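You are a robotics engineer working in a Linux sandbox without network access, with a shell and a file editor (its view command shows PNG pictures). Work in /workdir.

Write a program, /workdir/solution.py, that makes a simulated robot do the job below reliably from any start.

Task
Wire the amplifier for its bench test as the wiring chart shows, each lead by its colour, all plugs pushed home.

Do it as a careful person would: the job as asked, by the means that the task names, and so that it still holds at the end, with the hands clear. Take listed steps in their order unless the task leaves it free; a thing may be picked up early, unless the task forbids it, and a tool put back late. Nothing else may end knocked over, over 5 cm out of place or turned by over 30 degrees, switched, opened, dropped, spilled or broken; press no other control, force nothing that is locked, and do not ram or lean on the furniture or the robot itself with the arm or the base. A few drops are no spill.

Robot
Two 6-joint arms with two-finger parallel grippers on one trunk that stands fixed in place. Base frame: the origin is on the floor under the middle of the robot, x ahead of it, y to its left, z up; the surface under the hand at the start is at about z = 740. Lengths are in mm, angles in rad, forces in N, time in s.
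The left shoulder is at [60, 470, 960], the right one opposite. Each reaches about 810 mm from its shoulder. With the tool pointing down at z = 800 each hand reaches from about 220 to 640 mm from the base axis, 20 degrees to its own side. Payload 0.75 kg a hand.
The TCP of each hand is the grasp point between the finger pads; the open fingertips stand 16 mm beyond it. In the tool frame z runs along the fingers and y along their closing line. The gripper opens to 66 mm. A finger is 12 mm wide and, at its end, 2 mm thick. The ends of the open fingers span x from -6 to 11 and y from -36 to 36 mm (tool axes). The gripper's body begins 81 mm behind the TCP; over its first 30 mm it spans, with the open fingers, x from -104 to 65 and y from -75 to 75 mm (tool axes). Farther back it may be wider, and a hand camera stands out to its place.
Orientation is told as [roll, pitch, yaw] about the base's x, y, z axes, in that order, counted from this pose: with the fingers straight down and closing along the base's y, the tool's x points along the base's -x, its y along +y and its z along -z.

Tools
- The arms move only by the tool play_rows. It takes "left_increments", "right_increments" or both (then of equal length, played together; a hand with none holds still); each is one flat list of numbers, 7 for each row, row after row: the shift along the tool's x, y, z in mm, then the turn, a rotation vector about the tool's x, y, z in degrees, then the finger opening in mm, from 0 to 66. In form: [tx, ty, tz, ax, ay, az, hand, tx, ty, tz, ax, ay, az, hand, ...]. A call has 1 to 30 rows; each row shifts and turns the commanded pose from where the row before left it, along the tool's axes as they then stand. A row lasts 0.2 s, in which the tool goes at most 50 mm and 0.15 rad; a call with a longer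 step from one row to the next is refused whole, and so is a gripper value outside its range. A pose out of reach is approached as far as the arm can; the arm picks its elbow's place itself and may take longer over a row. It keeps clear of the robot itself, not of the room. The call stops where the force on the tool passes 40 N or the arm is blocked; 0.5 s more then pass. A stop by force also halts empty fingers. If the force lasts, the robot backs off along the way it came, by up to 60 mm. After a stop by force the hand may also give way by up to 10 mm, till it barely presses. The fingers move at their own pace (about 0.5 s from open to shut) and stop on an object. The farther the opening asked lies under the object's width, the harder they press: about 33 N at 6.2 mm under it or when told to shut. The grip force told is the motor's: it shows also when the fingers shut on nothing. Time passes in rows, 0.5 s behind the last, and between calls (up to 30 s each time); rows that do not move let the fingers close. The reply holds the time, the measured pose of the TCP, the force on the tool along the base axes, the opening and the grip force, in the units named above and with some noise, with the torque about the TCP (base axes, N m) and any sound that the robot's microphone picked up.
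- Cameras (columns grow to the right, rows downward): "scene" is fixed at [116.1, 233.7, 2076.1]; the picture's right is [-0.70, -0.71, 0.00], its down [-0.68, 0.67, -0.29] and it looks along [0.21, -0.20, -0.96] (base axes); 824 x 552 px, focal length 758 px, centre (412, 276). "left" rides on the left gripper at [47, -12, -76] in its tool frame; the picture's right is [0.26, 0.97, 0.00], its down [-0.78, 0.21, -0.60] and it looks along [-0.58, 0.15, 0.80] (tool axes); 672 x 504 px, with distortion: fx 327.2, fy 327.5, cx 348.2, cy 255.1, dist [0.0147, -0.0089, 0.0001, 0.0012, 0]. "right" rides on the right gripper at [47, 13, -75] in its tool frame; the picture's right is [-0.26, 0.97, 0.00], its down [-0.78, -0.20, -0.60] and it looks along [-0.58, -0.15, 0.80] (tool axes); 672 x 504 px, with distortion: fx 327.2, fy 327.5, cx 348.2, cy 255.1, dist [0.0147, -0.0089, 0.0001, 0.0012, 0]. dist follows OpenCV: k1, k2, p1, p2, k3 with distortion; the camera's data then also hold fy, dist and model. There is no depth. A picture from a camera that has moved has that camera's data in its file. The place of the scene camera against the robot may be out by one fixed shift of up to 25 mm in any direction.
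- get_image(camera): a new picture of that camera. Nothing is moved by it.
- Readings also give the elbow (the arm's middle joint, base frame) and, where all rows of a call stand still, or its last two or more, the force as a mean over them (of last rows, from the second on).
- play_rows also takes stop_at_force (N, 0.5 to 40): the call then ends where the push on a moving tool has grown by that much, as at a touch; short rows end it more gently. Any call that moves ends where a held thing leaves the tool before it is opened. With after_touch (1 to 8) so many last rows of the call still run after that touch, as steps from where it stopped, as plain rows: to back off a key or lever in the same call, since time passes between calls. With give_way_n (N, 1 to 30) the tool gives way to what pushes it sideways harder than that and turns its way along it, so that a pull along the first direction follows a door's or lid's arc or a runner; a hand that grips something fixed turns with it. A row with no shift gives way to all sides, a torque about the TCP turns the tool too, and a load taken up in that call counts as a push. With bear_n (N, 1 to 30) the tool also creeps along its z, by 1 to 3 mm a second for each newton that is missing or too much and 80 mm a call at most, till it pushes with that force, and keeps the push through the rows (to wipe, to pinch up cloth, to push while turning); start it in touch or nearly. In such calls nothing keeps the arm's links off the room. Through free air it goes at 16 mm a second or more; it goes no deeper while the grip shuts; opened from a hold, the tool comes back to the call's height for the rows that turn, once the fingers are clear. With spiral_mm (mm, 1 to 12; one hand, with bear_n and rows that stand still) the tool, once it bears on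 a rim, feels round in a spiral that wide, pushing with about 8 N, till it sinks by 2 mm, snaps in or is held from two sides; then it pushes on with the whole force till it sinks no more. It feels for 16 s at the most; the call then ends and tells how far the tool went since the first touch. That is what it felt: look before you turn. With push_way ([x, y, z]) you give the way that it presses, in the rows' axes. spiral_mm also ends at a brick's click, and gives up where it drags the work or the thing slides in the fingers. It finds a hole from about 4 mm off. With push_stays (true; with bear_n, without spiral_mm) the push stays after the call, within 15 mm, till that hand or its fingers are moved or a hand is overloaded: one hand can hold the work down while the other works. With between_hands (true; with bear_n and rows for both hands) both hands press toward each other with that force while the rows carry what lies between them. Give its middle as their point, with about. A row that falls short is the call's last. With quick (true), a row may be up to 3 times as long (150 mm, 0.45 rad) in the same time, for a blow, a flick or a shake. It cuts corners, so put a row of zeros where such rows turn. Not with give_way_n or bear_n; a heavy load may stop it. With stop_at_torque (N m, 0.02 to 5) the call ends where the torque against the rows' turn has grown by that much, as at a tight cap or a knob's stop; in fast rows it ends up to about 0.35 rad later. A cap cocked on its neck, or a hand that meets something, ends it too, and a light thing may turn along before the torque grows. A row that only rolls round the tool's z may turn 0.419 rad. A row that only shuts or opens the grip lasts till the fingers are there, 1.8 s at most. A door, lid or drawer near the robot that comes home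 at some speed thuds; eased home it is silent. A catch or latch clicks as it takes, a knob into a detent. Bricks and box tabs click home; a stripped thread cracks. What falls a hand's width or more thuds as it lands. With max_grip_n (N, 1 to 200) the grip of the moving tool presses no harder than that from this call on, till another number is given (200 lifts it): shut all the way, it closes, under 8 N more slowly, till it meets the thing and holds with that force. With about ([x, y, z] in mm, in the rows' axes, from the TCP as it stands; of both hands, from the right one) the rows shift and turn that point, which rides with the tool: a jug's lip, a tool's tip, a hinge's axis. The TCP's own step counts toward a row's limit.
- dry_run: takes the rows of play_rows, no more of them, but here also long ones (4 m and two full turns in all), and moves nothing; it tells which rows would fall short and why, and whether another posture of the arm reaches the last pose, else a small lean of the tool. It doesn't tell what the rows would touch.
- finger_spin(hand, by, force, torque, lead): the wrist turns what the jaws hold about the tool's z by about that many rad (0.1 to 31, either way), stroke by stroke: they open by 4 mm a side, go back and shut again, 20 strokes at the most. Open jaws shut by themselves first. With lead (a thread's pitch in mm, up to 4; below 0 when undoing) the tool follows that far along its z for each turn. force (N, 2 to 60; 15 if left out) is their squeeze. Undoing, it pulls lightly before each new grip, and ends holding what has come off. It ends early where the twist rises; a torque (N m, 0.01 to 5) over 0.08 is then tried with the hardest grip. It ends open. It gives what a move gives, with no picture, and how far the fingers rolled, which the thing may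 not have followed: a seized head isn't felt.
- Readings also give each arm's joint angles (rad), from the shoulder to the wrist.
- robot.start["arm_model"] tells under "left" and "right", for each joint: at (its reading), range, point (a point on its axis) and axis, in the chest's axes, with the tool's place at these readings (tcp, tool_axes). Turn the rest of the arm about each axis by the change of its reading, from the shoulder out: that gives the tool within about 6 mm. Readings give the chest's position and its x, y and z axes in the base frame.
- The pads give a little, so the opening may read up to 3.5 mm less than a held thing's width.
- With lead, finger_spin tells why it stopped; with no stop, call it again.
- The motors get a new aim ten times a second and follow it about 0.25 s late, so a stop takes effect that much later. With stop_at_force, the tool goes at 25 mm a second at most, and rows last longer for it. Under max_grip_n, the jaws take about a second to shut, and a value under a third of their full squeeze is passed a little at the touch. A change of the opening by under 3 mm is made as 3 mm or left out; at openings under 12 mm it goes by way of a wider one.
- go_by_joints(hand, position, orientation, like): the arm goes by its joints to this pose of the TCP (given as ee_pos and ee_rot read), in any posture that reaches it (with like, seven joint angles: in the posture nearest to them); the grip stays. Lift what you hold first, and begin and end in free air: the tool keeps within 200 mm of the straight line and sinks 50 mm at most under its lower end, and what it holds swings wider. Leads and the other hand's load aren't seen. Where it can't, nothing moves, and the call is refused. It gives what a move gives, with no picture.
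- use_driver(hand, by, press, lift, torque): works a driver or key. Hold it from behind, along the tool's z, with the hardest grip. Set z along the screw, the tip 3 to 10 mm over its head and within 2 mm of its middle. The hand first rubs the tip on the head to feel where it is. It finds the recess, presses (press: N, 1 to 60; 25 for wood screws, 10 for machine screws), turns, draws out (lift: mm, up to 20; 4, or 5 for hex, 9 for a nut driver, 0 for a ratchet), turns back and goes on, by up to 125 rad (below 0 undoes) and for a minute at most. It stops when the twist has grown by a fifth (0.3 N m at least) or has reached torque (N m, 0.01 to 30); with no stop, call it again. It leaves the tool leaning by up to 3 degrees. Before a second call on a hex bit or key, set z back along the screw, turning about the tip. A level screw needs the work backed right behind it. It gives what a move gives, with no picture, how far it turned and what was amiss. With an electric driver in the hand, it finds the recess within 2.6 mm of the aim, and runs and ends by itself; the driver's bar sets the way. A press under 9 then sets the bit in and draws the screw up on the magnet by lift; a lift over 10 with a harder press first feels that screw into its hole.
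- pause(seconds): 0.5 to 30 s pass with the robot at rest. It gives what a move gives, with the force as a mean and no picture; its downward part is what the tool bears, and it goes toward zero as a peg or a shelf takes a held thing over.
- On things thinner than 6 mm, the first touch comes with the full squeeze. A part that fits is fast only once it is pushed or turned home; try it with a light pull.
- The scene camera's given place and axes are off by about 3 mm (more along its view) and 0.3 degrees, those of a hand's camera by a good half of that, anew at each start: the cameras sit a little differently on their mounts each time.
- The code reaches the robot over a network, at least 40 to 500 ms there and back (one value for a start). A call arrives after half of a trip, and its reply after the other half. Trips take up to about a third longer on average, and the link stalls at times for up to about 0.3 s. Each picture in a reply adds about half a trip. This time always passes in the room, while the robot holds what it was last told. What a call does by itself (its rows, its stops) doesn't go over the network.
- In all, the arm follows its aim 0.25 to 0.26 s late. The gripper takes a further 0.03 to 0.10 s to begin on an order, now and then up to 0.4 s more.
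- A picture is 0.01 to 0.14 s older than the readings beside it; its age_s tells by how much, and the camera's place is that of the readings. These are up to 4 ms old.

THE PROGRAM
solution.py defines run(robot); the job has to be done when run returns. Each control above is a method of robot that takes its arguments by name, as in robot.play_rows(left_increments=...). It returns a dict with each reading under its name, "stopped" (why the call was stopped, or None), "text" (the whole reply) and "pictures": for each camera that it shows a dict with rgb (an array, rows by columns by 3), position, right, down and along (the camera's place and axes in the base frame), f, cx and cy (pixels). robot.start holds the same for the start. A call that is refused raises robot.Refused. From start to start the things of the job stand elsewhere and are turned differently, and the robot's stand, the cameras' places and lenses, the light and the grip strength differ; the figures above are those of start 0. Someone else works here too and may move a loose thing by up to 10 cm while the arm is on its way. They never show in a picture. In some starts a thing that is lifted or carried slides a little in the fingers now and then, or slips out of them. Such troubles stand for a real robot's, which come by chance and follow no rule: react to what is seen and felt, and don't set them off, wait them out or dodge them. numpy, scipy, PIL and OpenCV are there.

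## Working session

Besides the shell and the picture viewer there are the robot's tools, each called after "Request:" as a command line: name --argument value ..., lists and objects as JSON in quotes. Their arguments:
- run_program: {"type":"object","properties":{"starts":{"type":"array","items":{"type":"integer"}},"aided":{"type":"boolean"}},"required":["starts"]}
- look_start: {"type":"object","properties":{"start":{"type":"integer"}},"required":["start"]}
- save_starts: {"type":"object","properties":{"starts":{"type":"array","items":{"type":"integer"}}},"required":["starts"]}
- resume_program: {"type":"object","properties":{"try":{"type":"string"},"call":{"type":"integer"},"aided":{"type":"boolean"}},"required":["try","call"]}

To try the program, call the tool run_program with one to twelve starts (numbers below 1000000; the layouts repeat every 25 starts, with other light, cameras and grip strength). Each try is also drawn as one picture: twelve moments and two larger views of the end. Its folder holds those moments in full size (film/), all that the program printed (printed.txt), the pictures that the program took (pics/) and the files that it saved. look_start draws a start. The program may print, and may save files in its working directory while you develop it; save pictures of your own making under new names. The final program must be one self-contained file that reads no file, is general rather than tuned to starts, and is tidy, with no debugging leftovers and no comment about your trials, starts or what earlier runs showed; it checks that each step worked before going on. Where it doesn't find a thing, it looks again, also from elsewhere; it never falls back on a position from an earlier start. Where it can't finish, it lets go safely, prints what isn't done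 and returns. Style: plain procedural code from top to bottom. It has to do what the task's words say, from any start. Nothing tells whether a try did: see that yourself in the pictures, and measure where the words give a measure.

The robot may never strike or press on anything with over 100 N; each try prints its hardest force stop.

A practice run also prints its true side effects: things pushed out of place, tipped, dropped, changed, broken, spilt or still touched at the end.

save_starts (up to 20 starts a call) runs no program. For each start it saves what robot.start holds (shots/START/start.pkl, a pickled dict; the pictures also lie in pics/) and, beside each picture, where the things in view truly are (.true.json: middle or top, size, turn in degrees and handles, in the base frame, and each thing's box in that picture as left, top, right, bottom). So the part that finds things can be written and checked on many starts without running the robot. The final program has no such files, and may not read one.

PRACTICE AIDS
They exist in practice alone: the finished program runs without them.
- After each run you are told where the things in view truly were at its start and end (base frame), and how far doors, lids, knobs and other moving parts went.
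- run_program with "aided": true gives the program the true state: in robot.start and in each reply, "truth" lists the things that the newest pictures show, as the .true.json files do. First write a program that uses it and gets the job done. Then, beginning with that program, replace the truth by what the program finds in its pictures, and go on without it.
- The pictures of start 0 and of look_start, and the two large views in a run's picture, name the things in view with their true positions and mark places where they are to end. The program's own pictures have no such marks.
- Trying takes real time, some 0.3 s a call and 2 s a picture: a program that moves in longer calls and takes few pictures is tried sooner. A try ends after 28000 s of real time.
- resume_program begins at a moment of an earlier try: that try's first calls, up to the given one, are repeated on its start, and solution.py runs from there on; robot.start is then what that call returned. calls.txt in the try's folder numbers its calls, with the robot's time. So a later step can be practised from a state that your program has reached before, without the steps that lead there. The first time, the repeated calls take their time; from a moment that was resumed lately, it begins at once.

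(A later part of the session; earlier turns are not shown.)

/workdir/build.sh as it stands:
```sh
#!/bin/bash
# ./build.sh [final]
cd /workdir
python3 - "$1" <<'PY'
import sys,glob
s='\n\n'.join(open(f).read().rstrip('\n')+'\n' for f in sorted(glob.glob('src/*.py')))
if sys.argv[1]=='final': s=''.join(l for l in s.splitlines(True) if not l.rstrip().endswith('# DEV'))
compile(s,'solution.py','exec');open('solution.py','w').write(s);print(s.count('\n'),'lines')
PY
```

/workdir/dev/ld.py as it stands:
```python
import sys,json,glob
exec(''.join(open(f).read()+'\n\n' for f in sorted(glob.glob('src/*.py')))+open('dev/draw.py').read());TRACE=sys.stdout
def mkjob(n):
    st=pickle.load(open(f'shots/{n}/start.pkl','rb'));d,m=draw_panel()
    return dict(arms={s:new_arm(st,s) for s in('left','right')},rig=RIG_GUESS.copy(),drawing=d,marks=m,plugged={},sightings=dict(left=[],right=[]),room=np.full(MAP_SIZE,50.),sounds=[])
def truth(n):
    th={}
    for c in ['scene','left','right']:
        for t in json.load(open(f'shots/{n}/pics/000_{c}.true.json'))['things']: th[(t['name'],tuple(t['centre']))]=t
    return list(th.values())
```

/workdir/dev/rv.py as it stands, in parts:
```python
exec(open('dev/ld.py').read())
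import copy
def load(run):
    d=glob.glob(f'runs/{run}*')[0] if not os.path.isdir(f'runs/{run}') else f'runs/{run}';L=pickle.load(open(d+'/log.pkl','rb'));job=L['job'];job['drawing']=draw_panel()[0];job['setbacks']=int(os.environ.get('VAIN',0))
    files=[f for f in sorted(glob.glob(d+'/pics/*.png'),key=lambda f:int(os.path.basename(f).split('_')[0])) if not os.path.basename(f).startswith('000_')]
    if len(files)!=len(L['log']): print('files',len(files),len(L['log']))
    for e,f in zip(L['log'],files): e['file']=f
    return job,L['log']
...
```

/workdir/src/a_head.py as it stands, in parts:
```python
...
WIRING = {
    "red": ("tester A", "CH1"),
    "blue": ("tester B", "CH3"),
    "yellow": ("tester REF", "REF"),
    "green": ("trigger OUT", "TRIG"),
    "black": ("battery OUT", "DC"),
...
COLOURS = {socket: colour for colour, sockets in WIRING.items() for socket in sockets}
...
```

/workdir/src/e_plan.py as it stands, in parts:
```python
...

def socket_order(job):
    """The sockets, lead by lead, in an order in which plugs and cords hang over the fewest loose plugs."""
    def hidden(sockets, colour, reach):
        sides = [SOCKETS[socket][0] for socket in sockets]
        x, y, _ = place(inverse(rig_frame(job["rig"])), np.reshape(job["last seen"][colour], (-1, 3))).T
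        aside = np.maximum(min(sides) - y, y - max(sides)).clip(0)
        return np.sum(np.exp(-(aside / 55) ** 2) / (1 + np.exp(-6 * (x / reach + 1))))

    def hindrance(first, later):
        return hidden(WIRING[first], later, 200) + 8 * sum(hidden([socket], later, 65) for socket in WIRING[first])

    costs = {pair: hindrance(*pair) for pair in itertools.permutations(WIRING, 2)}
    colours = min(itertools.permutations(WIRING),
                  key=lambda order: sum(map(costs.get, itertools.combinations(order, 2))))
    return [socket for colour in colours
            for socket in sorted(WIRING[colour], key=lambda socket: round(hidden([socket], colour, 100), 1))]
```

View /workdir/v/a.png

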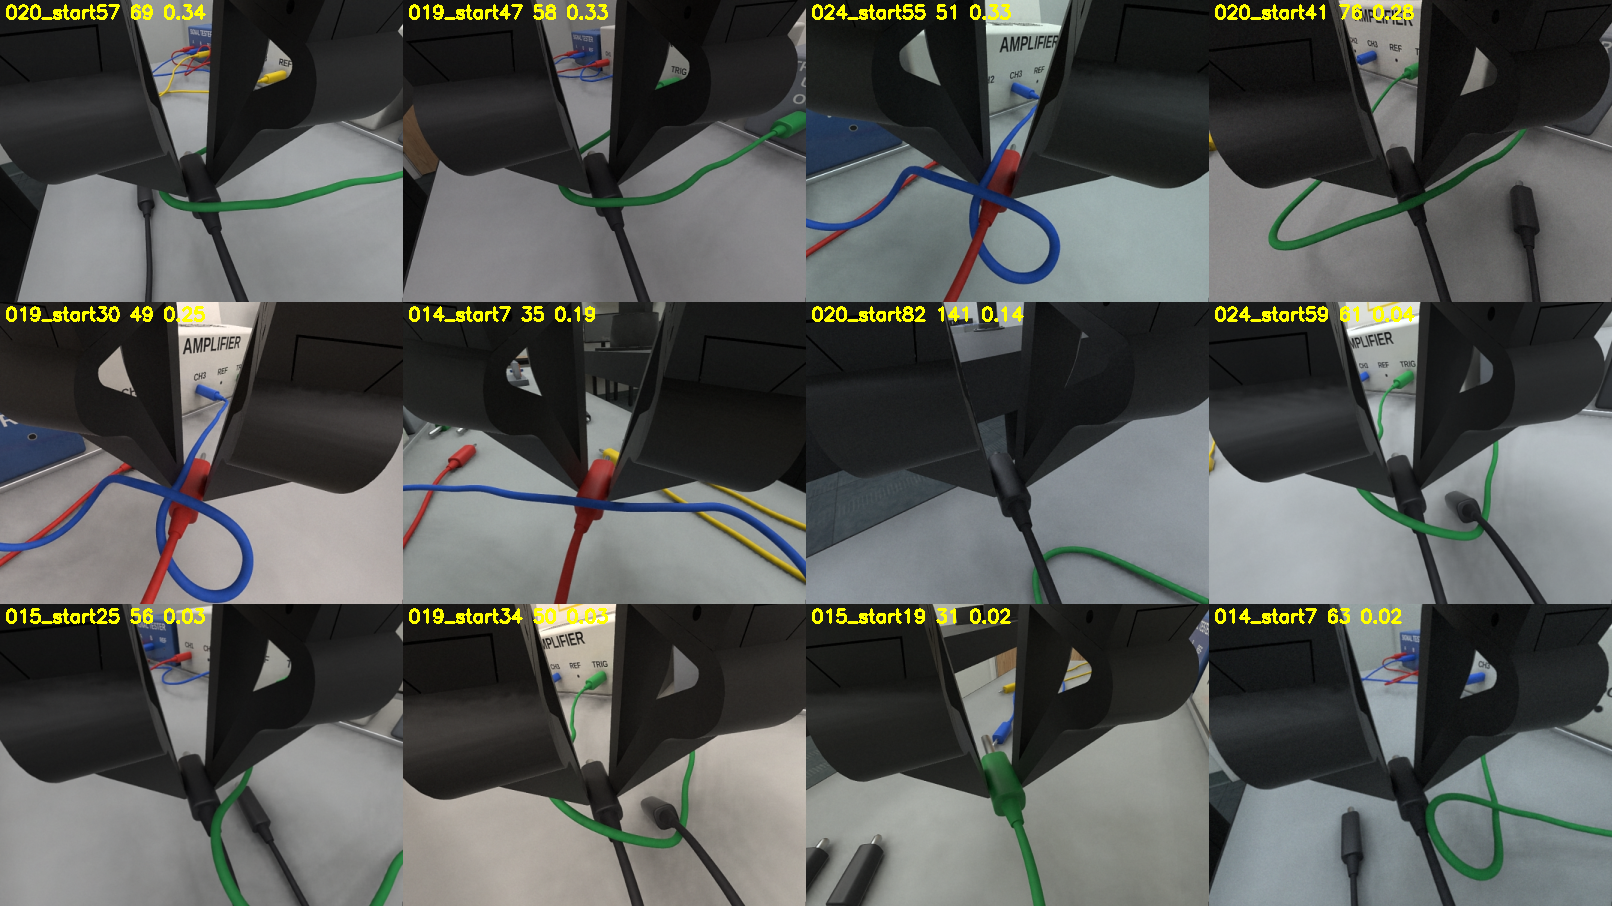

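Request:
run_program --starts '[205,230,255,280,305,330,100005,200030,300055,400080,600005,800030]'

```text
start 205: the program ran to its end; ended at 900 s after 580 calls; force stops 0; side effects: none; picture: runs/037_start205/film.png
truly, at the start (base frame, mm): red lead middle [492.0, 173.0, 743.0]; red plug middle [517.0, 38.0, 746.0], turned 12.0 degrees; red plug middle [479.0, 36.0, 746.0], turned 11.0 degrees; blue lead middle [475.0, 82.0, 743.0]; blue plug middle [517.0, -49.0, 746.0], turned 180.0 degrees; blue plug middle [479.0, -56.0, 746.0], turned 19.0 degrees; yellow lead middle [366.0, 183.0, 743.0]; yellow plug middle [321.0, 53.0, 746.0], turned -17.0 degrees; yellow plug middle [287.0, 70.0, 746.0], turned -17.0 degrees; green lead middle [525.0, -328.0, 743.0]; green plug middle [505.0, -181.0, 747.0], turned 37.0 degrees; green plug middle [473.0, -201.0, 747.0], turned -155.0 degrees; black lead middle [395.0, -440.0, 743.0]; black plug middle [406.0, -305.0, 746.0], turned 13.0 degrees; black plug middle [368.0, -307.0, 746.0], turned 173.0 degrees
truly, at the end (base frame, mm): red lead middle [433.0, 109.0, 758.0]; red plug middle [541.0, 20.0, 778.0], turned 89.0 degrees; red plug middle [541.0, 210.0, 778.0], turned 101.0 degrees; blue lead middle [436.0, 62.0, 765.0]; blue plug middle [541.0, -84.0, 778.0], turned -91.0 degrees; blue plug middle [541.0, 160.0, 778.0], turned 95.0 degrees; yellow lead middle [438.0, -12.0, 761.0]; yellow plug middle [541.0, -136.0, 778.0], turned -89.0 degrees; yellow plug middle [541.0, 110.0, 778.0], turned 89.0 degrees; green lead middle [443.0, -257.0, 759.0]; green plug middle [549.0, -188.0, 778.0], turned -23.0 degrees; green plug middle [549.0, -340.0, 778.0], turned -90.0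 degrees; black lead middle [417.0, -342.0, 755.0]; black plug middle [539.0, -445.0, 778.0], turned -89.0 degrees; black plug middle [539.0, -240.0, 778.0], turned -90.0 degrees; finger link middle [368.0, -685.0, 778.0], turned 90.0 degrees
All ten plugs are home.

start 230: the program ran to its end; ended at 963 s after 655 calls; force stops 1, the hardest at 40 N; side effects: none; picture: runs/037_start230/film.png
truly, at the start (base frame, mm): red lead middle [492.0, 173.0, 743.0]; red plug middle [517.0, 38.0, 746.0], turned 12.0 degrees; red plug middle [479.0, 36.0, 746.0], turned 11.0 degrees; blue lead middle [475.0, 82.0, 743.0]; blue plug middle [479.0, -56.0, 746.0], turned 19.0 degrees; yellow lead middle [366.0, 183.0, 743.0]; yellow plug middle [321.0, 53.0, 746.0], turned -17.0 degrees; yellow plug middle [287.0, 70.0, 746.0], turned -17.0 degrees; green lead middle [525.0, -328.0, 743.0]; green plug middle [505.0, -181.0, 747.0], turned 37.0 degrees; green plug middle [473.0, -201.0, 747.0], turned -155.0 degrees; black lead middle [395.0, -440.0, 743.0]; black plug middle [406.0, -305.0, 746.0], turned 13.0 degrees; black plug middle [368.0, -307.0, 746.0], turned 173.0 degrees
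truly, at the end (base frame, mm): red lead middle [459.0, 137.0, 763.0]; red plug middle [541.0, 210.0, 778.0], turned 82.0 degrees; red plug middle [541.0, 20.0, 778.0], turned 89.0 degrees; blue lead middle [431.0, 37.0, 763.0]; blue plug middle [541.0, -85.0, 778.0], turned -92.0 degrees; blue plug middle [541.0, 160.0, 778.0], turned 94.0 degrees; yellow lead middle [437.0, -13.0, 760.0]; yellow plug middle [541.0, -136.0, 778.0], turned -93.0 degrees; yellow plug middle [540.0, 110.0, 778.0], turned 91.0 degrees; green lead middle [422.0, -271.0, 754.0]; green plug middle [549.0, -188.0, 778.0], turned 87.0 degrees; green plug middle [549.0, -340.0, 778.0], turned -88.0 degrees; black lead middle [416.0, -345.0, 757.0]; black plug middle [539.0, -445.0, 778.0], turned -89.0 degrees; black plug middle [539.0, -240.0, 778.0], turned -88.0 degrees; finger link middle [368.0, -685.0, 778.0], turned 90.0 degrees
stopped in row 9 (left hand): the force on the tool passed its limit at 40 N (the readings are from after the stop); the commanded pose is now the measured one
All ten plugs are home.

start 255: the program ran to its end; ended at 1056 s after 643 calls; force stops 0; side effects: none; picture: runs/037_start255/film.png
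truly, at the start (base frame, mm): red lead middle [492.0, 173.0, 743.0]; red plug middle [517.0, 38.0, 746.0], turned 12.0 degrees; red plug middle [479.0, 36.0, 746.0], turned 11.0 degrees; blue lead middle [475.0, 82.0, 743.0]; blue plug middle [517.0, -49.0, 746.0], turned 180.0 degrees; blue plug middle [479.0, -56.0, 746.0], turned 19.0 degrees; yellow lead middle [366.0, 183.0, 743.0]; yellow plug middle [321.0, 53.0, 746.0], turned -17.0 degrees; yellow plug middle [287.0, 70.0, 746.0], turned -17.0 degrees; green lead middle [525.0, -328.0, 743.0]; green plug middle [505.0, -181.0, 747.0], turned 37.0 degrees; green plug middle [473.0, -201.0, 747.0], turned -155.0 degrees; black lead middle [395.0, -440.0, 743.0]; black plug middle [406.0, -305.0, 746.0], turned 13.0 degrees; black plug middle [368.0, -307.0, 746.0], turned 173.0 degrees
truly, at the end (base frame, mm): red lead middle [492.0, 136.0, 758.0]; red plug middle [541.0, 210.0, 778.0], turned 102.0 degrees; red plug middle [541.0, 20.0, 778.0], turned 90.0 degrees; blue lead middle [445.0, 40.0, 758.0]; blue plug middle [541.0, -84.0, 778.0], turned -92.0 degrees; blue plug middle [541.0, 160.0, 778.0], turned 95.0 degrees; yellow lead middle [439.0, -13.0, 759.0]; yellow plug middle [541.0, -136.0, 778.0], turned -85.0 degrees; yellow plug middle [541.0, 110.0, 778.0], turned 94.0 degrees; green lead middle [437.0, -301.0, 756.0]; green plug middle [549.0, -189.0, 778.0], turned 90.0 degrees; green plug middle [549.0, -340.0, 778.0], turned -90.0 degrees; black lead middle [416.0, -344.0, 757.0]; black plug middle [539.0, -445.0, 778.0], turned -89.0 degrees; black plug middle [539.0, -240.0, 778.0], turned -94.0 degrees; finger link middle [368.0, -685.0, 778.0], turned 90.0 degrees
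the red plug isn't where it was
the red plug isn't where it was
the red plug isn't where it was
All ten plugs are home.

start 280: the program ran to its end; ended at 893 s after 654 calls; force stops 0; side effects: none; picture: runs/037_start280/film.png
truly, at the start (base frame, mm): red lead middle [492.0, 173.0, 743.0]; red plug middle [517.0, 38.0, 746.0], turned 12.0 degrees; red plug middle [479.0, 36.0, 746.0], turned 11.0 degrees; blue lead middle [475.0, 82.0, 743.0]; blue plug middle [517.0, -49.0, 746.0], turned 180.0 degrees; blue plug middle [479.0, -56.0, 746.0], turned 19.0 degrees; yellow lead middle [366.0, 183.0, 743.0]; yellow plug middle [321.0, 53.0, 746.0], turned -17.0 degrees; yellow plug middle [287.0, 70.0, 746.0], turned -17.0 degrees; green lead middle [525.0, -328.0, 743.0]; green plug middle [505.0, -181.0, 747.0], turned 37.0 degrees; green plug middle [473.0, -201.0, 747.0], turned -155.0 degrees; black lead middle [395.0, -440.0, 743.0]; black plug middle [406.0, -305.0, 746.0], turned 13.0 degrees; black plug middle [368.0, -307.0, 746.0], turned 173.0 degrees
truly, at the end (base frame, mm): red lead middle [441.0, 131.0, 756.0]; red plug middle [541.0, 20.0, 778.0], turned 92.0 degrees; red plug middle [541.0, 210.0, 778.0], turned -165.0 degrees; blue lead middle [466.0, 89.0, 766.0]; blue plug middle [540.0, -84.0, 778.0], turned -91.0 degrees; blue plug middle [541.0, 160.0, 778.0], turned 100.0 degrees; yellow lead middle [439.0, -12.0, 760.0]; yellow plug middle [541.0, -136.0, 778.0], turned -87.0 degrees; yellow plug middle [541.0, 110.0, 778.0], turned 93.0 degrees; green lead middle [437.0, -302.0, 756.0]; green plug middle [549.0, -188.0, 778.0], turned 85.0 degrees; green plug middle [549.0, -340.0, 778.0],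 turned -88.0 degrees; black lead middle [416.0, -348.0, 758.0]; black plug middle [538.0, -445.0, 778.0], turned -86.0 degrees; black plug middle [539.0, -240.0, 778.0], turned -89.0 degrees; finger link middle [368.0, -685.0, 778.0], turned 90.0 degrees
the black plug isn't where it was
the black plug isn't seen in the fingers
All ten plugs are home.

start 305: the program ran to its end; ended at 961 s after 669 calls; force stops 1, the hardest at 40 N; side effects: none; picture: runs/037_start305/film.png
truly, at the start (base frame, mm): red lead middle [492.0, 173.0, 743.0]; red plug middle [517.0, 38.0, 746.0], turned 12.0 degrees; red plug middle [479.0, 36.0, 746.0], turned 11.0 degrees; blue lead middle [475.0, 82.0, 743.0]; blue plug middle [517.0, -49.0, 746.0], turned 180.0 degrees; blue plug middle [479.0, -56.0, 746.0], turned 19.0 degrees; yellow lead middle [366.0, 183.0, 743.0]; yellow plug middle [321.0, 53.0, 746.0], turned -17.0 degrees; yellow plug middle [287.0, 70.0, 746.0], turned -17.0 degrees; green lead middle [525.0, -328.0, 743.0]; green plug middle [505.0, -181.0, 747.0], turned 37.0 degrees; green plug middle [473.0, -201.0, 747.0], turned -155.0 degrees; black lead middle [395.0, -440.0, 743.0]; black plug middle [406.0, -305.0, 746.0], turned 13.0 degrees; black plug middle [368.0, -307.0, 746.0], turned 173.0 degrees
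truly, at the end (base frame, mm): red lead middle [449.0, 129.0, 762.0]; red plug middle [541.0, 210.0, 778.0], turned 89.0 degrees; red plug middle [541.0, 20.0, 778.0], turned 89.0 degrees; blue lead middle [433.0, 32.0, 761.0]; blue plug middle [540.0, -85.0, 778.0], turned -90.0 degrees; blue plug middle [541.0, 160.0, 778.0], turned 98.0 degrees; yellow lead middle [430.0, -6.0, 758.0]; yellow plug middle [541.0, -137.0, 778.0], turned -86.0 degrees; yellow plug middle [541.0, 110.0, 778.0], turned 93.0 degrees; green lead middle [438.0, -301.0, 756.0]; green plug middle [549.0, -189.0, 778.0], turned -86.0 degrees; green plug middle [549.0, -340.0, 778.0], turned -90.0 degrees; black lead middle [416.0, -345.0, 755.0]; black plug middle [538.0, -446.0, 777.0], turned -82.0 degrees; black plug middle [539.0, -240.0, 777.0], turned -1.0 degrees; finger link middle [368.0, -685.0, 778.0], turned 90.0 degrees
stopped in row 12 (left hand): the force on the tool passed its limit at 40 N (the readings are from after the stop); the commanded pose is now the measured one
All ten plugs are home.

start 330: the program ran to its end; ended at 1065 s after 688 calls; force stops 2, the hardest at 44 N; side effects: none; picture: runs/037_start330/film.png
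truly, at the start (base frame, mm): red lead middle [492.0, 173.0, 743.0]; red plug middle [517.0, 38.0, 746.0], turned 12.0 degrees; red plug middle [479.0, 36.0, 746.0], turned 11.0 degrees; blue lead middle [475.0, 82.0, 743.0]; blue plug middle [517.0, -49.0, 746.0], turned 180.0 degrees; blue plug middle [479.0, -56.0, 746.0], turned 19.0 degrees; yellow lead middle [366.0, 183.0, 743.0]; yellow plug middle [321.0, 53.0, 746.0], turned -17.0 degrees; yellow plug middle [287.0, 70.0, 746.0], turned -17.0 degrees; green lead middle [525.0, -328.0, 743.0]; green plug middle [505.0, -181.0, 747.0], turned 37.0 degrees; green plug middle [473.0, -201.0, 747.0], turned -155.0 degrees; black lead middle [395.0, -440.0, 743.0]; black plug middle [406.0, -305.0, 746.0], turned 13.0 degrees; black plug middle [368.0, -307.0, 746.0], turned 173.0 degrees
truly, at the end (base frame, mm): red lead middle [463.0, 138.0, 759.0]; red plug middle [541.0, 210.0, 778.0], turned 121.0 degrees; red plug middle [541.0, 20.0, 778.0], turned 88.0 degrees; blue lead middle [429.0, 45.0, 761.0]; blue plug middle [541.0, -84.0, 778.0], turned -92.0 degrees; blue plug middle [541.0, 160.0, 778.0], turned 97.0 degrees; yellow lead middle [421.0, -13.0, 758.0]; yellow plug middle [541.0, 110.0, 778.0], turned 92.0 degrees; yellow plug middle [541.0, -137.0, 778.0], turned -88.0 degrees; green lead middle [424.0, -278.0, 757.0]; green plug middle [549.0, -188.0, 778.0], turned -84.0 degrees; green plug middle [549.0, -340.0, 778.0], turned -89.0 degrees; black lead middle [416.0, -342.0, 755.0]; black plug middle [538.0, -445.0, 777.0], turned -84.0 degrees; black plug middle [539.0, -240.0, 778.0], turned -85.0 degrees; finger link middle [368.0, -685.0, 778.0], turned 90.0 degrees
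stopped in row 13 (left hand): the force on the tool passed its limit at 44 N (the readings are from after the stop); the commanded pose is now the measured one
the black plug isn't seen in the fingers
stopped in row 2 (right hand): the force on the tool passed its limit at 40 N (the readings are from after the stop); the commanded pose is now the measured one
All ten plugs are home.

start 100005: the program ran to its end; ended at 1031 s after 656 calls; force stops 1, the hardest at 40 N; side effects: none; picture: runs/037_start100005/film.png
truly, at the start (base frame, mm): red lead middle [492.0, 173.0, 743.0]; red plug middle [517.0, 38.0, 746.0], turned 12.0 degrees; red plug middle [479.0, 36.0, 746.0], turned 11.0 degrees; blue lead middle [475.0, 82.0, 743.0]; blue plug middle [517.0, -49.0, 746.0], turned 180.0 degrees; blue plug middle [479.0, -56.0, 746.0], turned 19.0 degrees; yellow lead middle [366.0, 183.0, 743.0]; yellow plug middle [321.0, 53.0, 746.0], turned -17.0 degrees; yellow plug middle [287.0, 70.0, 746.0], turned -17.0 degrees; green lead middle [525.0, -328.0, 743.0]; green plug middle [505.0, -181.0, 747.0], turned 37.0 degrees; green plug middle [473.0, -201.0, 747.0], turned -155.0 degrees; black lead middle [395.0, -440.0, 743.0]; black plug middle [406.0, -305.0, 746.0], turned 13.0 degrees; black plug middle [368.0, -307.0, 746.0], turned 173.0 degrees
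truly, at the end (base frame, mm): red lead middle [438.0, 121.0, 760.0]; red plug middle [541.0, 210.0, 778.0], turned 79.0 degrees; red plug middle [541.0, 20.0, 778.0], turned 89.0 degrees; blue lead middle [440.0, 56.0, 759.0]; blue plug middle [541.0, -84.0, 778.0], turned -93.0 degrees; blue plug middle [541.0, 160.0, 778.0], turned 155.0 degrees; yellow lead middle [439.0, -12.0, 761.0]; yellow plug middle [541.0, -136.0, 778.0], turned -83.0 degrees; yellow plug middle [541.0, 110.0, 778.0], turned 90.0 degrees; green lead middle [422.0, -272.0, 755.0]; green plug middle [549.0, -188.0, 778.0], turned 105.0 degrees; green plug middle [549.0, -340.0, 778.0], turned -88.0 degrees; black lead middle [416.0, -345.0, 757.0]; black plug middle [538.0, -445.0, 778.0], turned -84.0 degrees; black plug middle [539.0, -240.0, 778.0], turned -90.0 degrees; finger link middle [368.0, -685.0, 778.0], turned 90.0 degrees
the red plug isn't seen in the fingers
stopped in row 12 (left hand): the force on the tool passed its limit at 40 N (the readings are from after the stop); the commanded pose is now the measured one
All ten plugs are home.

start 200030: the program ran to its end; ended at 1211 s after 679 calls; force stops 1, the hardest at 40 N; side effects: none; picture: runs/037_start200030/film.png
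truly, at the start (base frame, mm): red lead middle [492.0, 173.0, 743.0]; red plug middle [517.0, 38.0, 746.0], turned 12.0 degrees; red plug middle [479.0, 36.0, 746.0], turned 11.0 degrees; blue lead middle [475.0, 82.0, 743.0]; blue plug middle [517.0, -49.0, 746.0], turned 180.0 degrees; blue plug middle [479.0, -56.0, 746.0], turned 19.0 degrees; yellow lead middle [366.0, 183.0, 743.0]; yellow plug middle [321.0, 53.0, 746.0], turned -17.0 degrees; yellow plug middle [287.0, 70.0, 746.0], turned -17.0 degrees; green lead middle [525.0, -328.0, 743.0]; green plug middle [505.0, -181.0, 747.0], turned 37.0 degrees; green plug middle [473.0, -201.0, 747.0], turned -155.0 degrees; black lead middle [395.0, -440.0, 743.0]; black plug middle [406.0, -305.0, 746.0], turned 13.0 degrees; black plug middle [368.0, -307.0, 746.0], turned 173.0 degrees
truly, at the end (base frame, mm): red lead middle [468.0, 138.0, 759.0]; red plug middle [541.0, 210.0, 778.0], turned 90.0 degrees; red plug middle [541.0, 20.0, 778.0], turned 88.0 degrees; blue lead middle [428.0, 24.0, 761.0]; blue plug middle [540.0, -85.0, 778.0], turned -90.0 degrees; blue plug middle [541.0, 160.0, 778.0], turned 134.0 degrees; yellow lead middle [436.0, -11.0, 764.0]; yellow plug middle [541.0, -136.0, 778.0], turned -171.0 degrees; yellow plug middle [541.0, 110.0, 778.0], turned 92.0 degrees; green lead middle [422.0, -271.0, 755.0]; green plug middle [549.0, -188.0, 778.0], turned 87.0 degrees; green plug middle [549.0, -340.0, 778.0], turned -89.0 degrees; black lead middle [416.0, -344.0, 758.0]; black plug middle [539.0, -445.0, 778.0], turned -90.0 degrees; black plug middle [539.0, -240.0, 778.0], turned -93.0 degrees; finger link middle [368.0, -685.0, 778.0], turned 90.0 degrees
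stopped in row 11 (left hand): the force on the tool passed its limit at 40 N (the readings are from after the stop); the commanded pose is now the measured one
All ten plugs are home.

start 300055: the program ran to its end; ended at 949 s after 687 calls; force stops 1, the hardest at 40 N; side effects: none; picture: runs/037_start300055/film.png
truly, at the start (base frame, mm): red lead middle [492.0, 173.0, 743.0]; red plug middle [517.0, 38.0, 746.0], turned 12.0 degrees; red plug middle [479.0, 36.0, 746.0], turned 11.0 degrees; blue lead middle [475.0, 82.0, 743.0]; blue plug middle [517.0, -49.0, 746.0], turned 180.0 degrees; blue plug middle [479.0, -56.0, 746.0], turned 19.0 degrees; yellow lead middle [366.0, 183.0, 743.0]; yellow plug middle [321.0, 53.0, 746.0], turned -17.0 degrees; yellow plug middle [287.0, 70.0, 746.0], turned -17.0 degrees; green lead middle [525.0, -328.0, 743.0]; green plug middle [505.0, -181.0, 747.0], turned 37.0 degrees; green plug middle [473.0, -201.0, 747.0], turned -155.0 degrees; black lead middle [395.0, -440.0, 743.0]; black plug middle [406.0, -305.0, 746.0], turned 13.0 degrees; black plug middle [368.0, -307.0, 746.0], turned 173.0 degrees
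truly, at the end (base frame, mm): red lead middle [448.0, 128.0, 760.0]; red plug middle [541.0, 210.0, 778.0], turned 90.0 degrees; red plug middle [541.0, 20.0, 778.0], turned 89.0 degrees; blue lead middle [470.0, 43.0, 780.0]; blue plug middle [541.0, -85.0, 778.0], turned -88.0 degrees; blue plug middle [541.0, 160.0, 778.0], turned 130.0 degrees; yellow lead middle [437.0, -6.0, 763.0]; yellow plug middle [540.0, -136.0, 778.0], turned -84.0 degrees; yellow plug middle [541.0, 110.0, 778.0], turned 90.0 degrees; green lead middle [425.0, -277.0, 754.0]; green plug middle [549.0, -188.0, 778.0], turned -60.0 degrees; green plug middle [549.0, -340.0, 778.0], turned -89.0 degrees; black lead middle [415.0, -343.0, 756.0]; black plug middle [538.0, -445.0, 778.0], turned -87.0 degrees; black plug middle [538.0, -240.0, 777.0], turned -76.0 degrees; finger link middle [368.0, -685.0, 778.0], turned 90.0 degrees
stopped in row 11 (left hand): the force on the tool passed its limit at 40 N (the readings are from after the stop); the commanded pose is now the measured one
All ten plugs are home.

start 400080: the program ran to its end; ended at 781 s after 577 calls; force stops 0; side effects: none; picture: runs/037_start400080/film.png
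truly, at the start (base frame, mm): red lead middle [492.0, 173.0, 743.0]; red plug middle [517.0, 38.0, 746.0], turned 12.0 degrees; red plug middle [479.0, 36.0, 746.0], turned 11.0 degrees; blue lead middle [475.0, 82.0, 743.0]; blue plug middle [517.0, -49.0, 746.0], turned 180.0 degrees; blue plug middle [479.0, -56.0, 746.0], turned 19.0 degrees; yellow lead middle [366.0, 183.0, 743.0]; yellow plug middle [321.0, 53.0, 746.0], turned -17.0 degrees; yellow plug middle [287.0, 70.0, 746.0], turned -17.0 degrees; green lead middle [525.0, -328.0, 743.0]; green plug middle [505.0, -181.0, 747.0], turned 37.0 degrees; green plug middle [473.0, -201.0, 747.0], turned -155.0 degrees; black lead middle [395.0, -440.0, 743.0]; black plug middle [406.0, -305.0, 746.0], turned 13.0 degrees; black plug middle [368.0, -307.0, 746.0], turned 173.0 degrees
truly, at the end (base frame, mm): red lead middle [433.0, 106.0, 758.0]; red plug middle [541.0, 20.0, 778.0], turned 90.0 degrees; red plug middle [541.0, 210.0, 778.0], turned 65.0 degrees; blue lead middle [435.0, 59.0, 765.0]; blue plug middle [541.0, -84.0, 778.0], turned -92.0 degrees; blue plug middle [541.0, 160.0, 778.0], turned 95.0 degrees; yellow lead middle [437.0, -12.0, 760.0]; yellow plug middle [541.0, -136.0, 778.0], turned -92.0 degrees; yellow plug middle [541.0, 110.0, 778.0], turned 93.0 degrees; green lead middle [432.0, -300.0, 756.0]; green plug middle [549.0, -189.0, 778.0], turned -55.0 degrees; green plug middle [549.0, -340.0, 778.0], turned -89.0 degrees; black lead middle [416.0, -345.0, 757.0]; black plug middle [539.0, -445.0, 778.0], turned -89.0 degrees; black plug middle [539.0, -240.0, 778.0], turned -88.0 degrees; finger link middle [368.0, -685.0, 778.0], turned 90.0 degrees
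All ten plugs are home.

start 600005: the program ran to its end; ended at 967 s after 650 calls; force stops 0; side effects: none; picture: runs/037_start600005/film.png
truly, at the start (base frame, mm): red lead middle [492.0, 173.0, 743.0]; red plug middle [517.0, 38.0, 746.0], turned 12.0 degrees; red plug middle [479.0, 36.0, 746.0], turned 11.0 degrees; blue lead middle [475.0, 82.0, 743.0]; blue plug middle [517.0, -49.0, 746.0], turned 180.0 degrees; blue plug middle [479.0, -56.0, 746.0], turned 19.0 degrees; yellow lead middle [366.0, 183.0, 743.0]; yellow plug middle [321.0, 53.0, 746.0], turned -17.0 degrees; yellow plug middle [287.0, 70.0, 746.0], turned -17.0 degrees; green lead middle [525.0, -328.0, 743.0]; green plug middle [505.0, -181.0, 747.0], turned 37.0 degrees; green plug middle [473.0, -201.0, 747.0], turned -155.0 degrees; black lead middle [395.0, -440.0, 743.0]; black plug middle [406.0, -305.0, 746.0], turned 13.0 degrees; black plug middle [368.0, -307.0, 746.0], turned 173.0 degrees
truly, at the end (base frame, mm): red lead middle [454.0, 128.0, 763.0]; red plug middle [541.0, 210.0, 778.0], turned 82.0 degrees; red plug middle [541.0, 20.0, 778.0], turned 89.0 degrees; blue lead middle [442.0, 36.0, 760.0]; blue plug middle [540.0, -84.0, 778.0], turned -92.0 degrees; blue plug middle [541.0, 160.0, 778.0], turned 104.0 degrees; yellow lead middle [438.0, -13.0, 761.0]; yellow plug middle [541.0, -136.0, 778.0], turned -80.0 degrees; yellow plug middle [541.0, 110.0, 778.0], turned 90.0 degrees; green lead middle [426.0, -292.0, 755.0]; green plug middle [549.0, -188.0, 778.0], turned 90.0 degrees; green plug middle [549.0, -340.0, 778.0], turned -89.0 degrees; black lead middle [416.0, -346.0, 757.0]; black plug middle [539.0, -445.0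, 778.0], turned -88.0 degrees; black plug middle [539.0, -240.0, 777.0], turned -82.0 degrees; finger link middle [368.0, -685.0, 778.0], turned 90.0 degrees
the red plug isn't where it was
the red plug isn't where it was
the red plug isn't where it was
the red plug isn't where it was
All ten plugs are home.

start 800030: the program ran to its end; ended at 1145 s after 683 calls; force stops 0; side effects: none; picture: runs/037_start800030/film.png
truly, at the start (base frame, mm): red lead middle [492.0, 173.0, 743.0]; red plug middle [517.0, 38.0, 746.0], turned 12.0 degrees; red plug middle [479.0, 36.0, 746.0], turned 11.0 degrees; blue lead middle [475.0, 82.0, 743.0]; blue plug middle [517.0, -49.0, 746.0], turned 180.0 degrees; blue plug middle [479.0, -56.0, 746.0], turned 19.0 degrees; yellow lead middle [366.0, 183.0, 743.0]; yellow plug middle [321.0, 53.0, 746.0], turned -17.0 degrees; yellow plug middle [287.0, 70.0, 746.0], turned -17.0 degrees; green lead middle [525.0, -328.0, 743.0]; green plug middle [505.0, -181.0, 747.0], turned 37.0 degrees; green plug middle [473.0, -201.0, 747.0], turned -155.0 degrees; black lead middle [395.0, -440.0, 743.0]; black plug middle [406.0, -305.0, 746.0], turned 13.0 degrees; black plug middle [368.0, -307.0, 746.0], turned 173.0 degrees
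truly, at the end (base frame, mm): red lead middle [493.0, 135.0, 758.0]; red plug middle [540.0, 210.0, 778.0], turned 76.0 degrees; red plug middle [541.0, 20.0, 778.0], turned 89.0 degrees; blue lead middle [439.0, 35.0, 761.0]; blue plug middle [541.0, -84.0, 778.0], turned -91.0 degrees; blue plug middle [541.0, 160.0, 778.0], turned 92.0 degrees; yellow lead middle [439.0, -13.0, 761.0]; yellow plug middle [541.0, -137.0, 778.0], turned -89.0 degrees; yellow plug middle [541.0, 110.0, 778.0], turned 92.0 degrees; green lead middle [430.0, -295.0, 756.0]; green plug middle [548.0, -188.0, 778.0], turned -6.0 degrees; green plug middle [549.0, -340.0, 778.0], turned -91.0 degrees; black lead middle [416.0, -347.0, 757.0]; black plug middle [539.0, -445.0, 778.0], turned -89.0 degrees; black plug middle [539.0, -240.0, 777.0], turned -84.0 degrees; finger link middle [368.0, -685.0, 778.0], turned 90.0 degrees
the red plug isn't where it was
a cord holds the hand back
the black plug isn't where it was
the black plug isn't where it was
All ten plugs are home.
```

```bash
cd /workdir && cat > dev/order.py <<'EOF'
exec(open('dev/ld.py').read())
import inspect as ins
src=open('src/e_plan.py').read();src=src[src.index('def socket_order'):]
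def order(n,w):
    th=truth(n)
    job={'last seen':{c:[] for c in WIRING}}
    for t in th:
        if t['name'].endswith(' plug'):
            c=t['name'].split()[0];p=np.array(t['centre'],float)
            if all(np.linalg.norm(p-q)>5 for q in job['last seen'][c]): job['last seen'][c].append(p)
    job['rig']=RIG[n%25]
    g=dict(globals());exec(src.replace('+ 8 *',f'+ {w} *'),g)
    return ''.join(COLOURS[s][0].replace('b','k' if COLOURS[s]=='black' else 'b') for s in g['socket_order'](job)[::2])
RIG={}
for f in glob.glob('runs/0[12][4590]_*/log.pkl')+glob.glob('runs/024*/log.pkl'):
    n=int(f.split('start')[1].split('/')[0]);RIG[n%25]=pickle.load(open(f,'rb'))['job']['rig']
for n in range(25):
    if os.path.exists(f'shots/{n}/start.pkl') and n in RIG: print(n,[order(n,w) for w in (8,7,6,5,4)])
EOF
python3 dev/order.py; for r in 037_start280 037_start330 037_start100005; do echo $r; grep "go_by" runs/$r/calls.txt | tr '\n' ';'; echo;  ls runs/$r/pics/*.png | sed 's/.*\///; s/.png//; s/_left/l/; s/_right/r/' | tr '\n' ' ' | cut -c 230-; done
```

```text
037_start280
1 1.1 s go_by_joints;3 3.9 s go_by_joints;
 222l 245r 248r 250r 253r 269r 271r 274r 277r 283r 288r 309l 311l 313l 315l 318l 334l 336l 339l 342l 348l 353l 373l 375l 377l 380l 382l 385l 399l 401l 403l 406l 412l 418l 438r 441r 443r 446r 452r 457r 478r 480r 482r 485r 488r 501r 503r 506r 508r 510r 512r 514r 516r 519r 533r 535r 537r 540r 546r 555r 557r 559r 561r 564r 570r 575r 596l 598l 600l 603l 609l 615l 635r 638l 640l 644l 658r 661l 664r 667r 674r 679r 700l 702l 706r 708r 
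037_start330
1 1.2 s go_by_joints;3 4.0 s go_by_joints;184 286.0 s go_by_joints;288 436.6 s go_by_joints;420 640.7 s go_by_joints;670 1033.2 s go_by_joints;678 1044.6 s go_by_joints;
 222l 244r 247r 249r 252r 268r 270r 273r 276r 282r 287r 310l 312l 314l 316l 319l 326l 337l 339l 341l 343l 346l 352l 358l 382l 384l 386l 388l 392l 405l 407l 410l 413l 426l 428l 431l 434l 440l 445l 469r 471r 473r 475r 477r 481r 487r 492r 511r 513r 515r 517r 520r 534r 536r 538r 541r 547r 556r 558r 560r 562r 565r 571r 576r 597l 599l 601l 604l 610l 616l 636r 639l 641l 645l 659r 662l 665r 668r 675r 680r 700l 702l 705r 709l 728r 730r 732r 736l 738l 742r 744r 
037_start100005
1 1.2 s go_by_joints;3 4.2 s go_by_joints;316 487.4 s go_by_joints;406 617.2 s go_by_joints;
 224l 248r 250r 253r 256r 272r 274r 276r 279r 286r 291r 315l 317l 319l 321l 324l 330l 339l 341l 343l 345l 349l 355l 366l 368l 370l 372l 375l 381l 387l 408l 410l 412l 415l 421l 426l 454r 456r 458r 461r 467r 472r 493r 495r 497r 499r 503r 509r 515r 536l 538l 540l 543l 549l 555l 577r 581l 583l 586l 600r 604l 607r 610r 623r 625r 627r 630r 637r 642r 662l 664l 668r 671l 693r 695r 698r 701l 703l 705l 708r 710r Traceback (most recent call last):
  File "/workdir/dev/order.py", line 16, in <module>
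    n=int(f.split('start')[1].split('/')[0]);RIG[n%25]=pickle.load(open(f,'rb'))['job']['rig']
                                                       ~~~~~~~~~~~~~~~~~~~~~~~~~^^^^^^^
TypeError: list indices must be integers or slices, not str
```

```bash
cd /workdir && sed -i "s/glob.glob('runs\/0\[12\]\[4590\]_\*\/log.pkl')/glob.glob('runs\/01[459]_*\/log.pkl')+glob.glob('runs\/020*\/log.pkl')/" dev/order.py && python3 dev/order.py; cat > dev/ms.py <<'EOF'
import sys,glob,cv2,numpy as np
ims=[]
for a in sys.argv[1:]:
    r,ns=a.split(':')
    for n in ns.split(','):
        f=glob.glob(f'runs/{r}/pics/{int(n):03d}_*.png')[0]
        im=cv2.resize(cv2.imread(f)[::-1,::-1],None,fx=.5,fy=.5,interpolation=cv2.INTER_AREA);cv2.putText(im,r.split('start')[1]+' '+n,(5,18),0,.6,(0,255,255),2);ims.append(im)
while len(ims)%4: ims.append(0*ims[0])
cv2.imwrite('v/a.png',np.vstack([np.hstack(ims[i:i+4]) for i in range(0,len(ims),4)]))
EOF
python3 dev/ms.py 037_start280:537,540,546,557 037_start330:538,541,547,558 037_start100005:321,324,330,341 037_start330:705,709,728,736
```

```text
0 ['rbgky', 'rbgky', 'rbgky', 'rbgky', 'rbgky']
1 ['rgkby', 'rgkby', 'rgkby', 'rgkby', 'rgkby']
2 ['rbgky', 'rbgky', 'rbgky', 'rbgky', 'rbgky']
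3 ['rbgky', 'rbgky', 'rbgky', 'rbgky', 'rbgky']
4 ['rbgky', 'rbgky', 'rbgky', 'rbgky', 'rbgky']
5 ['gbrky', 'gbrky', 'grbky', 'grbky', 'grbky']
6 ['rbygk', 'rbygk', 'rbygk', 'rbygk', 'rbygk']
7 ['brygk', 'brygk', 'brygk', 'brygk', 'brygk']
8 ['rbgky', 'rbgky', 'rbgky', 'rbgky', 'rbgky']
9 ['rbkgy', 'rbkgy', 'rbkgy', 'rbkgy', 'rbkgy']
10 ['grkby', 'grkby', 'grkby', 'grkby', 'kgrby']
11 ['gkrby', 'gkrby', 'gkrby', 'gkrby', 'gkrby']
12 ['grbky', 'grbky', 'grbky', 'grbky', 'kgrby']
13 ['kgrby', 'kgrby', 'kgrby', 'kgrby', 'kgrby']
14 ['rgkby', 'rgkby', 'rgkby', 'rgkby', 'rgkby']
15 ['rgkby', 'rgkby', 'rgkby', 'rgkby', 'rgkby']
16 ['rbgky', 'rbgky', 'rbgky', 'rbgky', 'rbgky']
17 ['rbgyk', 'rbgyk', 'rbgyk', 'rbgyk', 'rbgyk']
18 ['rbgky', 'rbgky', 'rbgky', 'rbgky', 'rbgky']
19 ['grbky', 'grbky', 'grbky', 'grbky', 'grbky']
20 ['kgrby', 'kgrby', 'kgrby', 'kgrby', 'kgrby']
21 ['rkgby', 'rkgby', 'kgrby', 'kgrby', 'kgrby']
22 ['rbgky', 'rbgky', 'rbgky', 'rbgky', 'rbgky']
23 ['gkryb', 'gkryb', 'gkryb', 'gkryb', 'gkryb']
24 ['rkgby', 'rkgby', 'rkgby', 'rkgby', 'rkgby']
```

View /workdir/v/a.png

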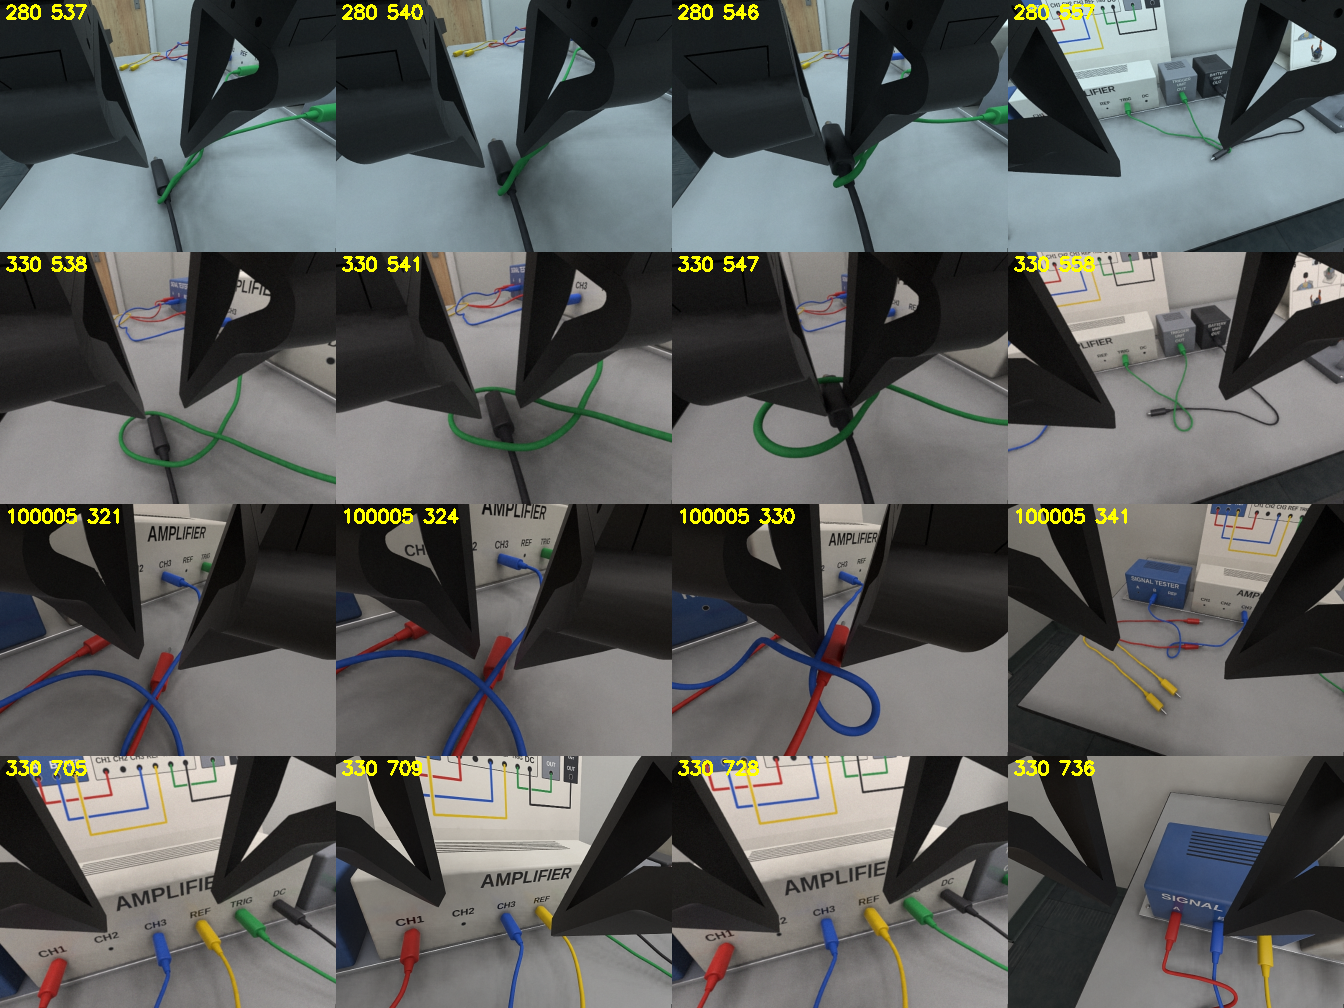

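```bash
cd /workdir && sed -i 's/return hidden(WIRING\[first\], later, 200) + 8 \* sum/return hidden(WIRING[first], later, 200) + 5 * sum/' src/e_plan.py && ./build.sh final && diff solution.py bak/final_c.py; cp solution.py bak/final_d.py
```

```text
1671 lines
1150c1150
<         return hidden(WIRING[first], later, 200) + 5 * sum(hidden([socket], later, 65) for socket in WIRING[first])
---
>         return hidden(WIRING[first], later, 200) + 8 * sum(hidden([socket], later, 65) for socket in WIRING[first])
```

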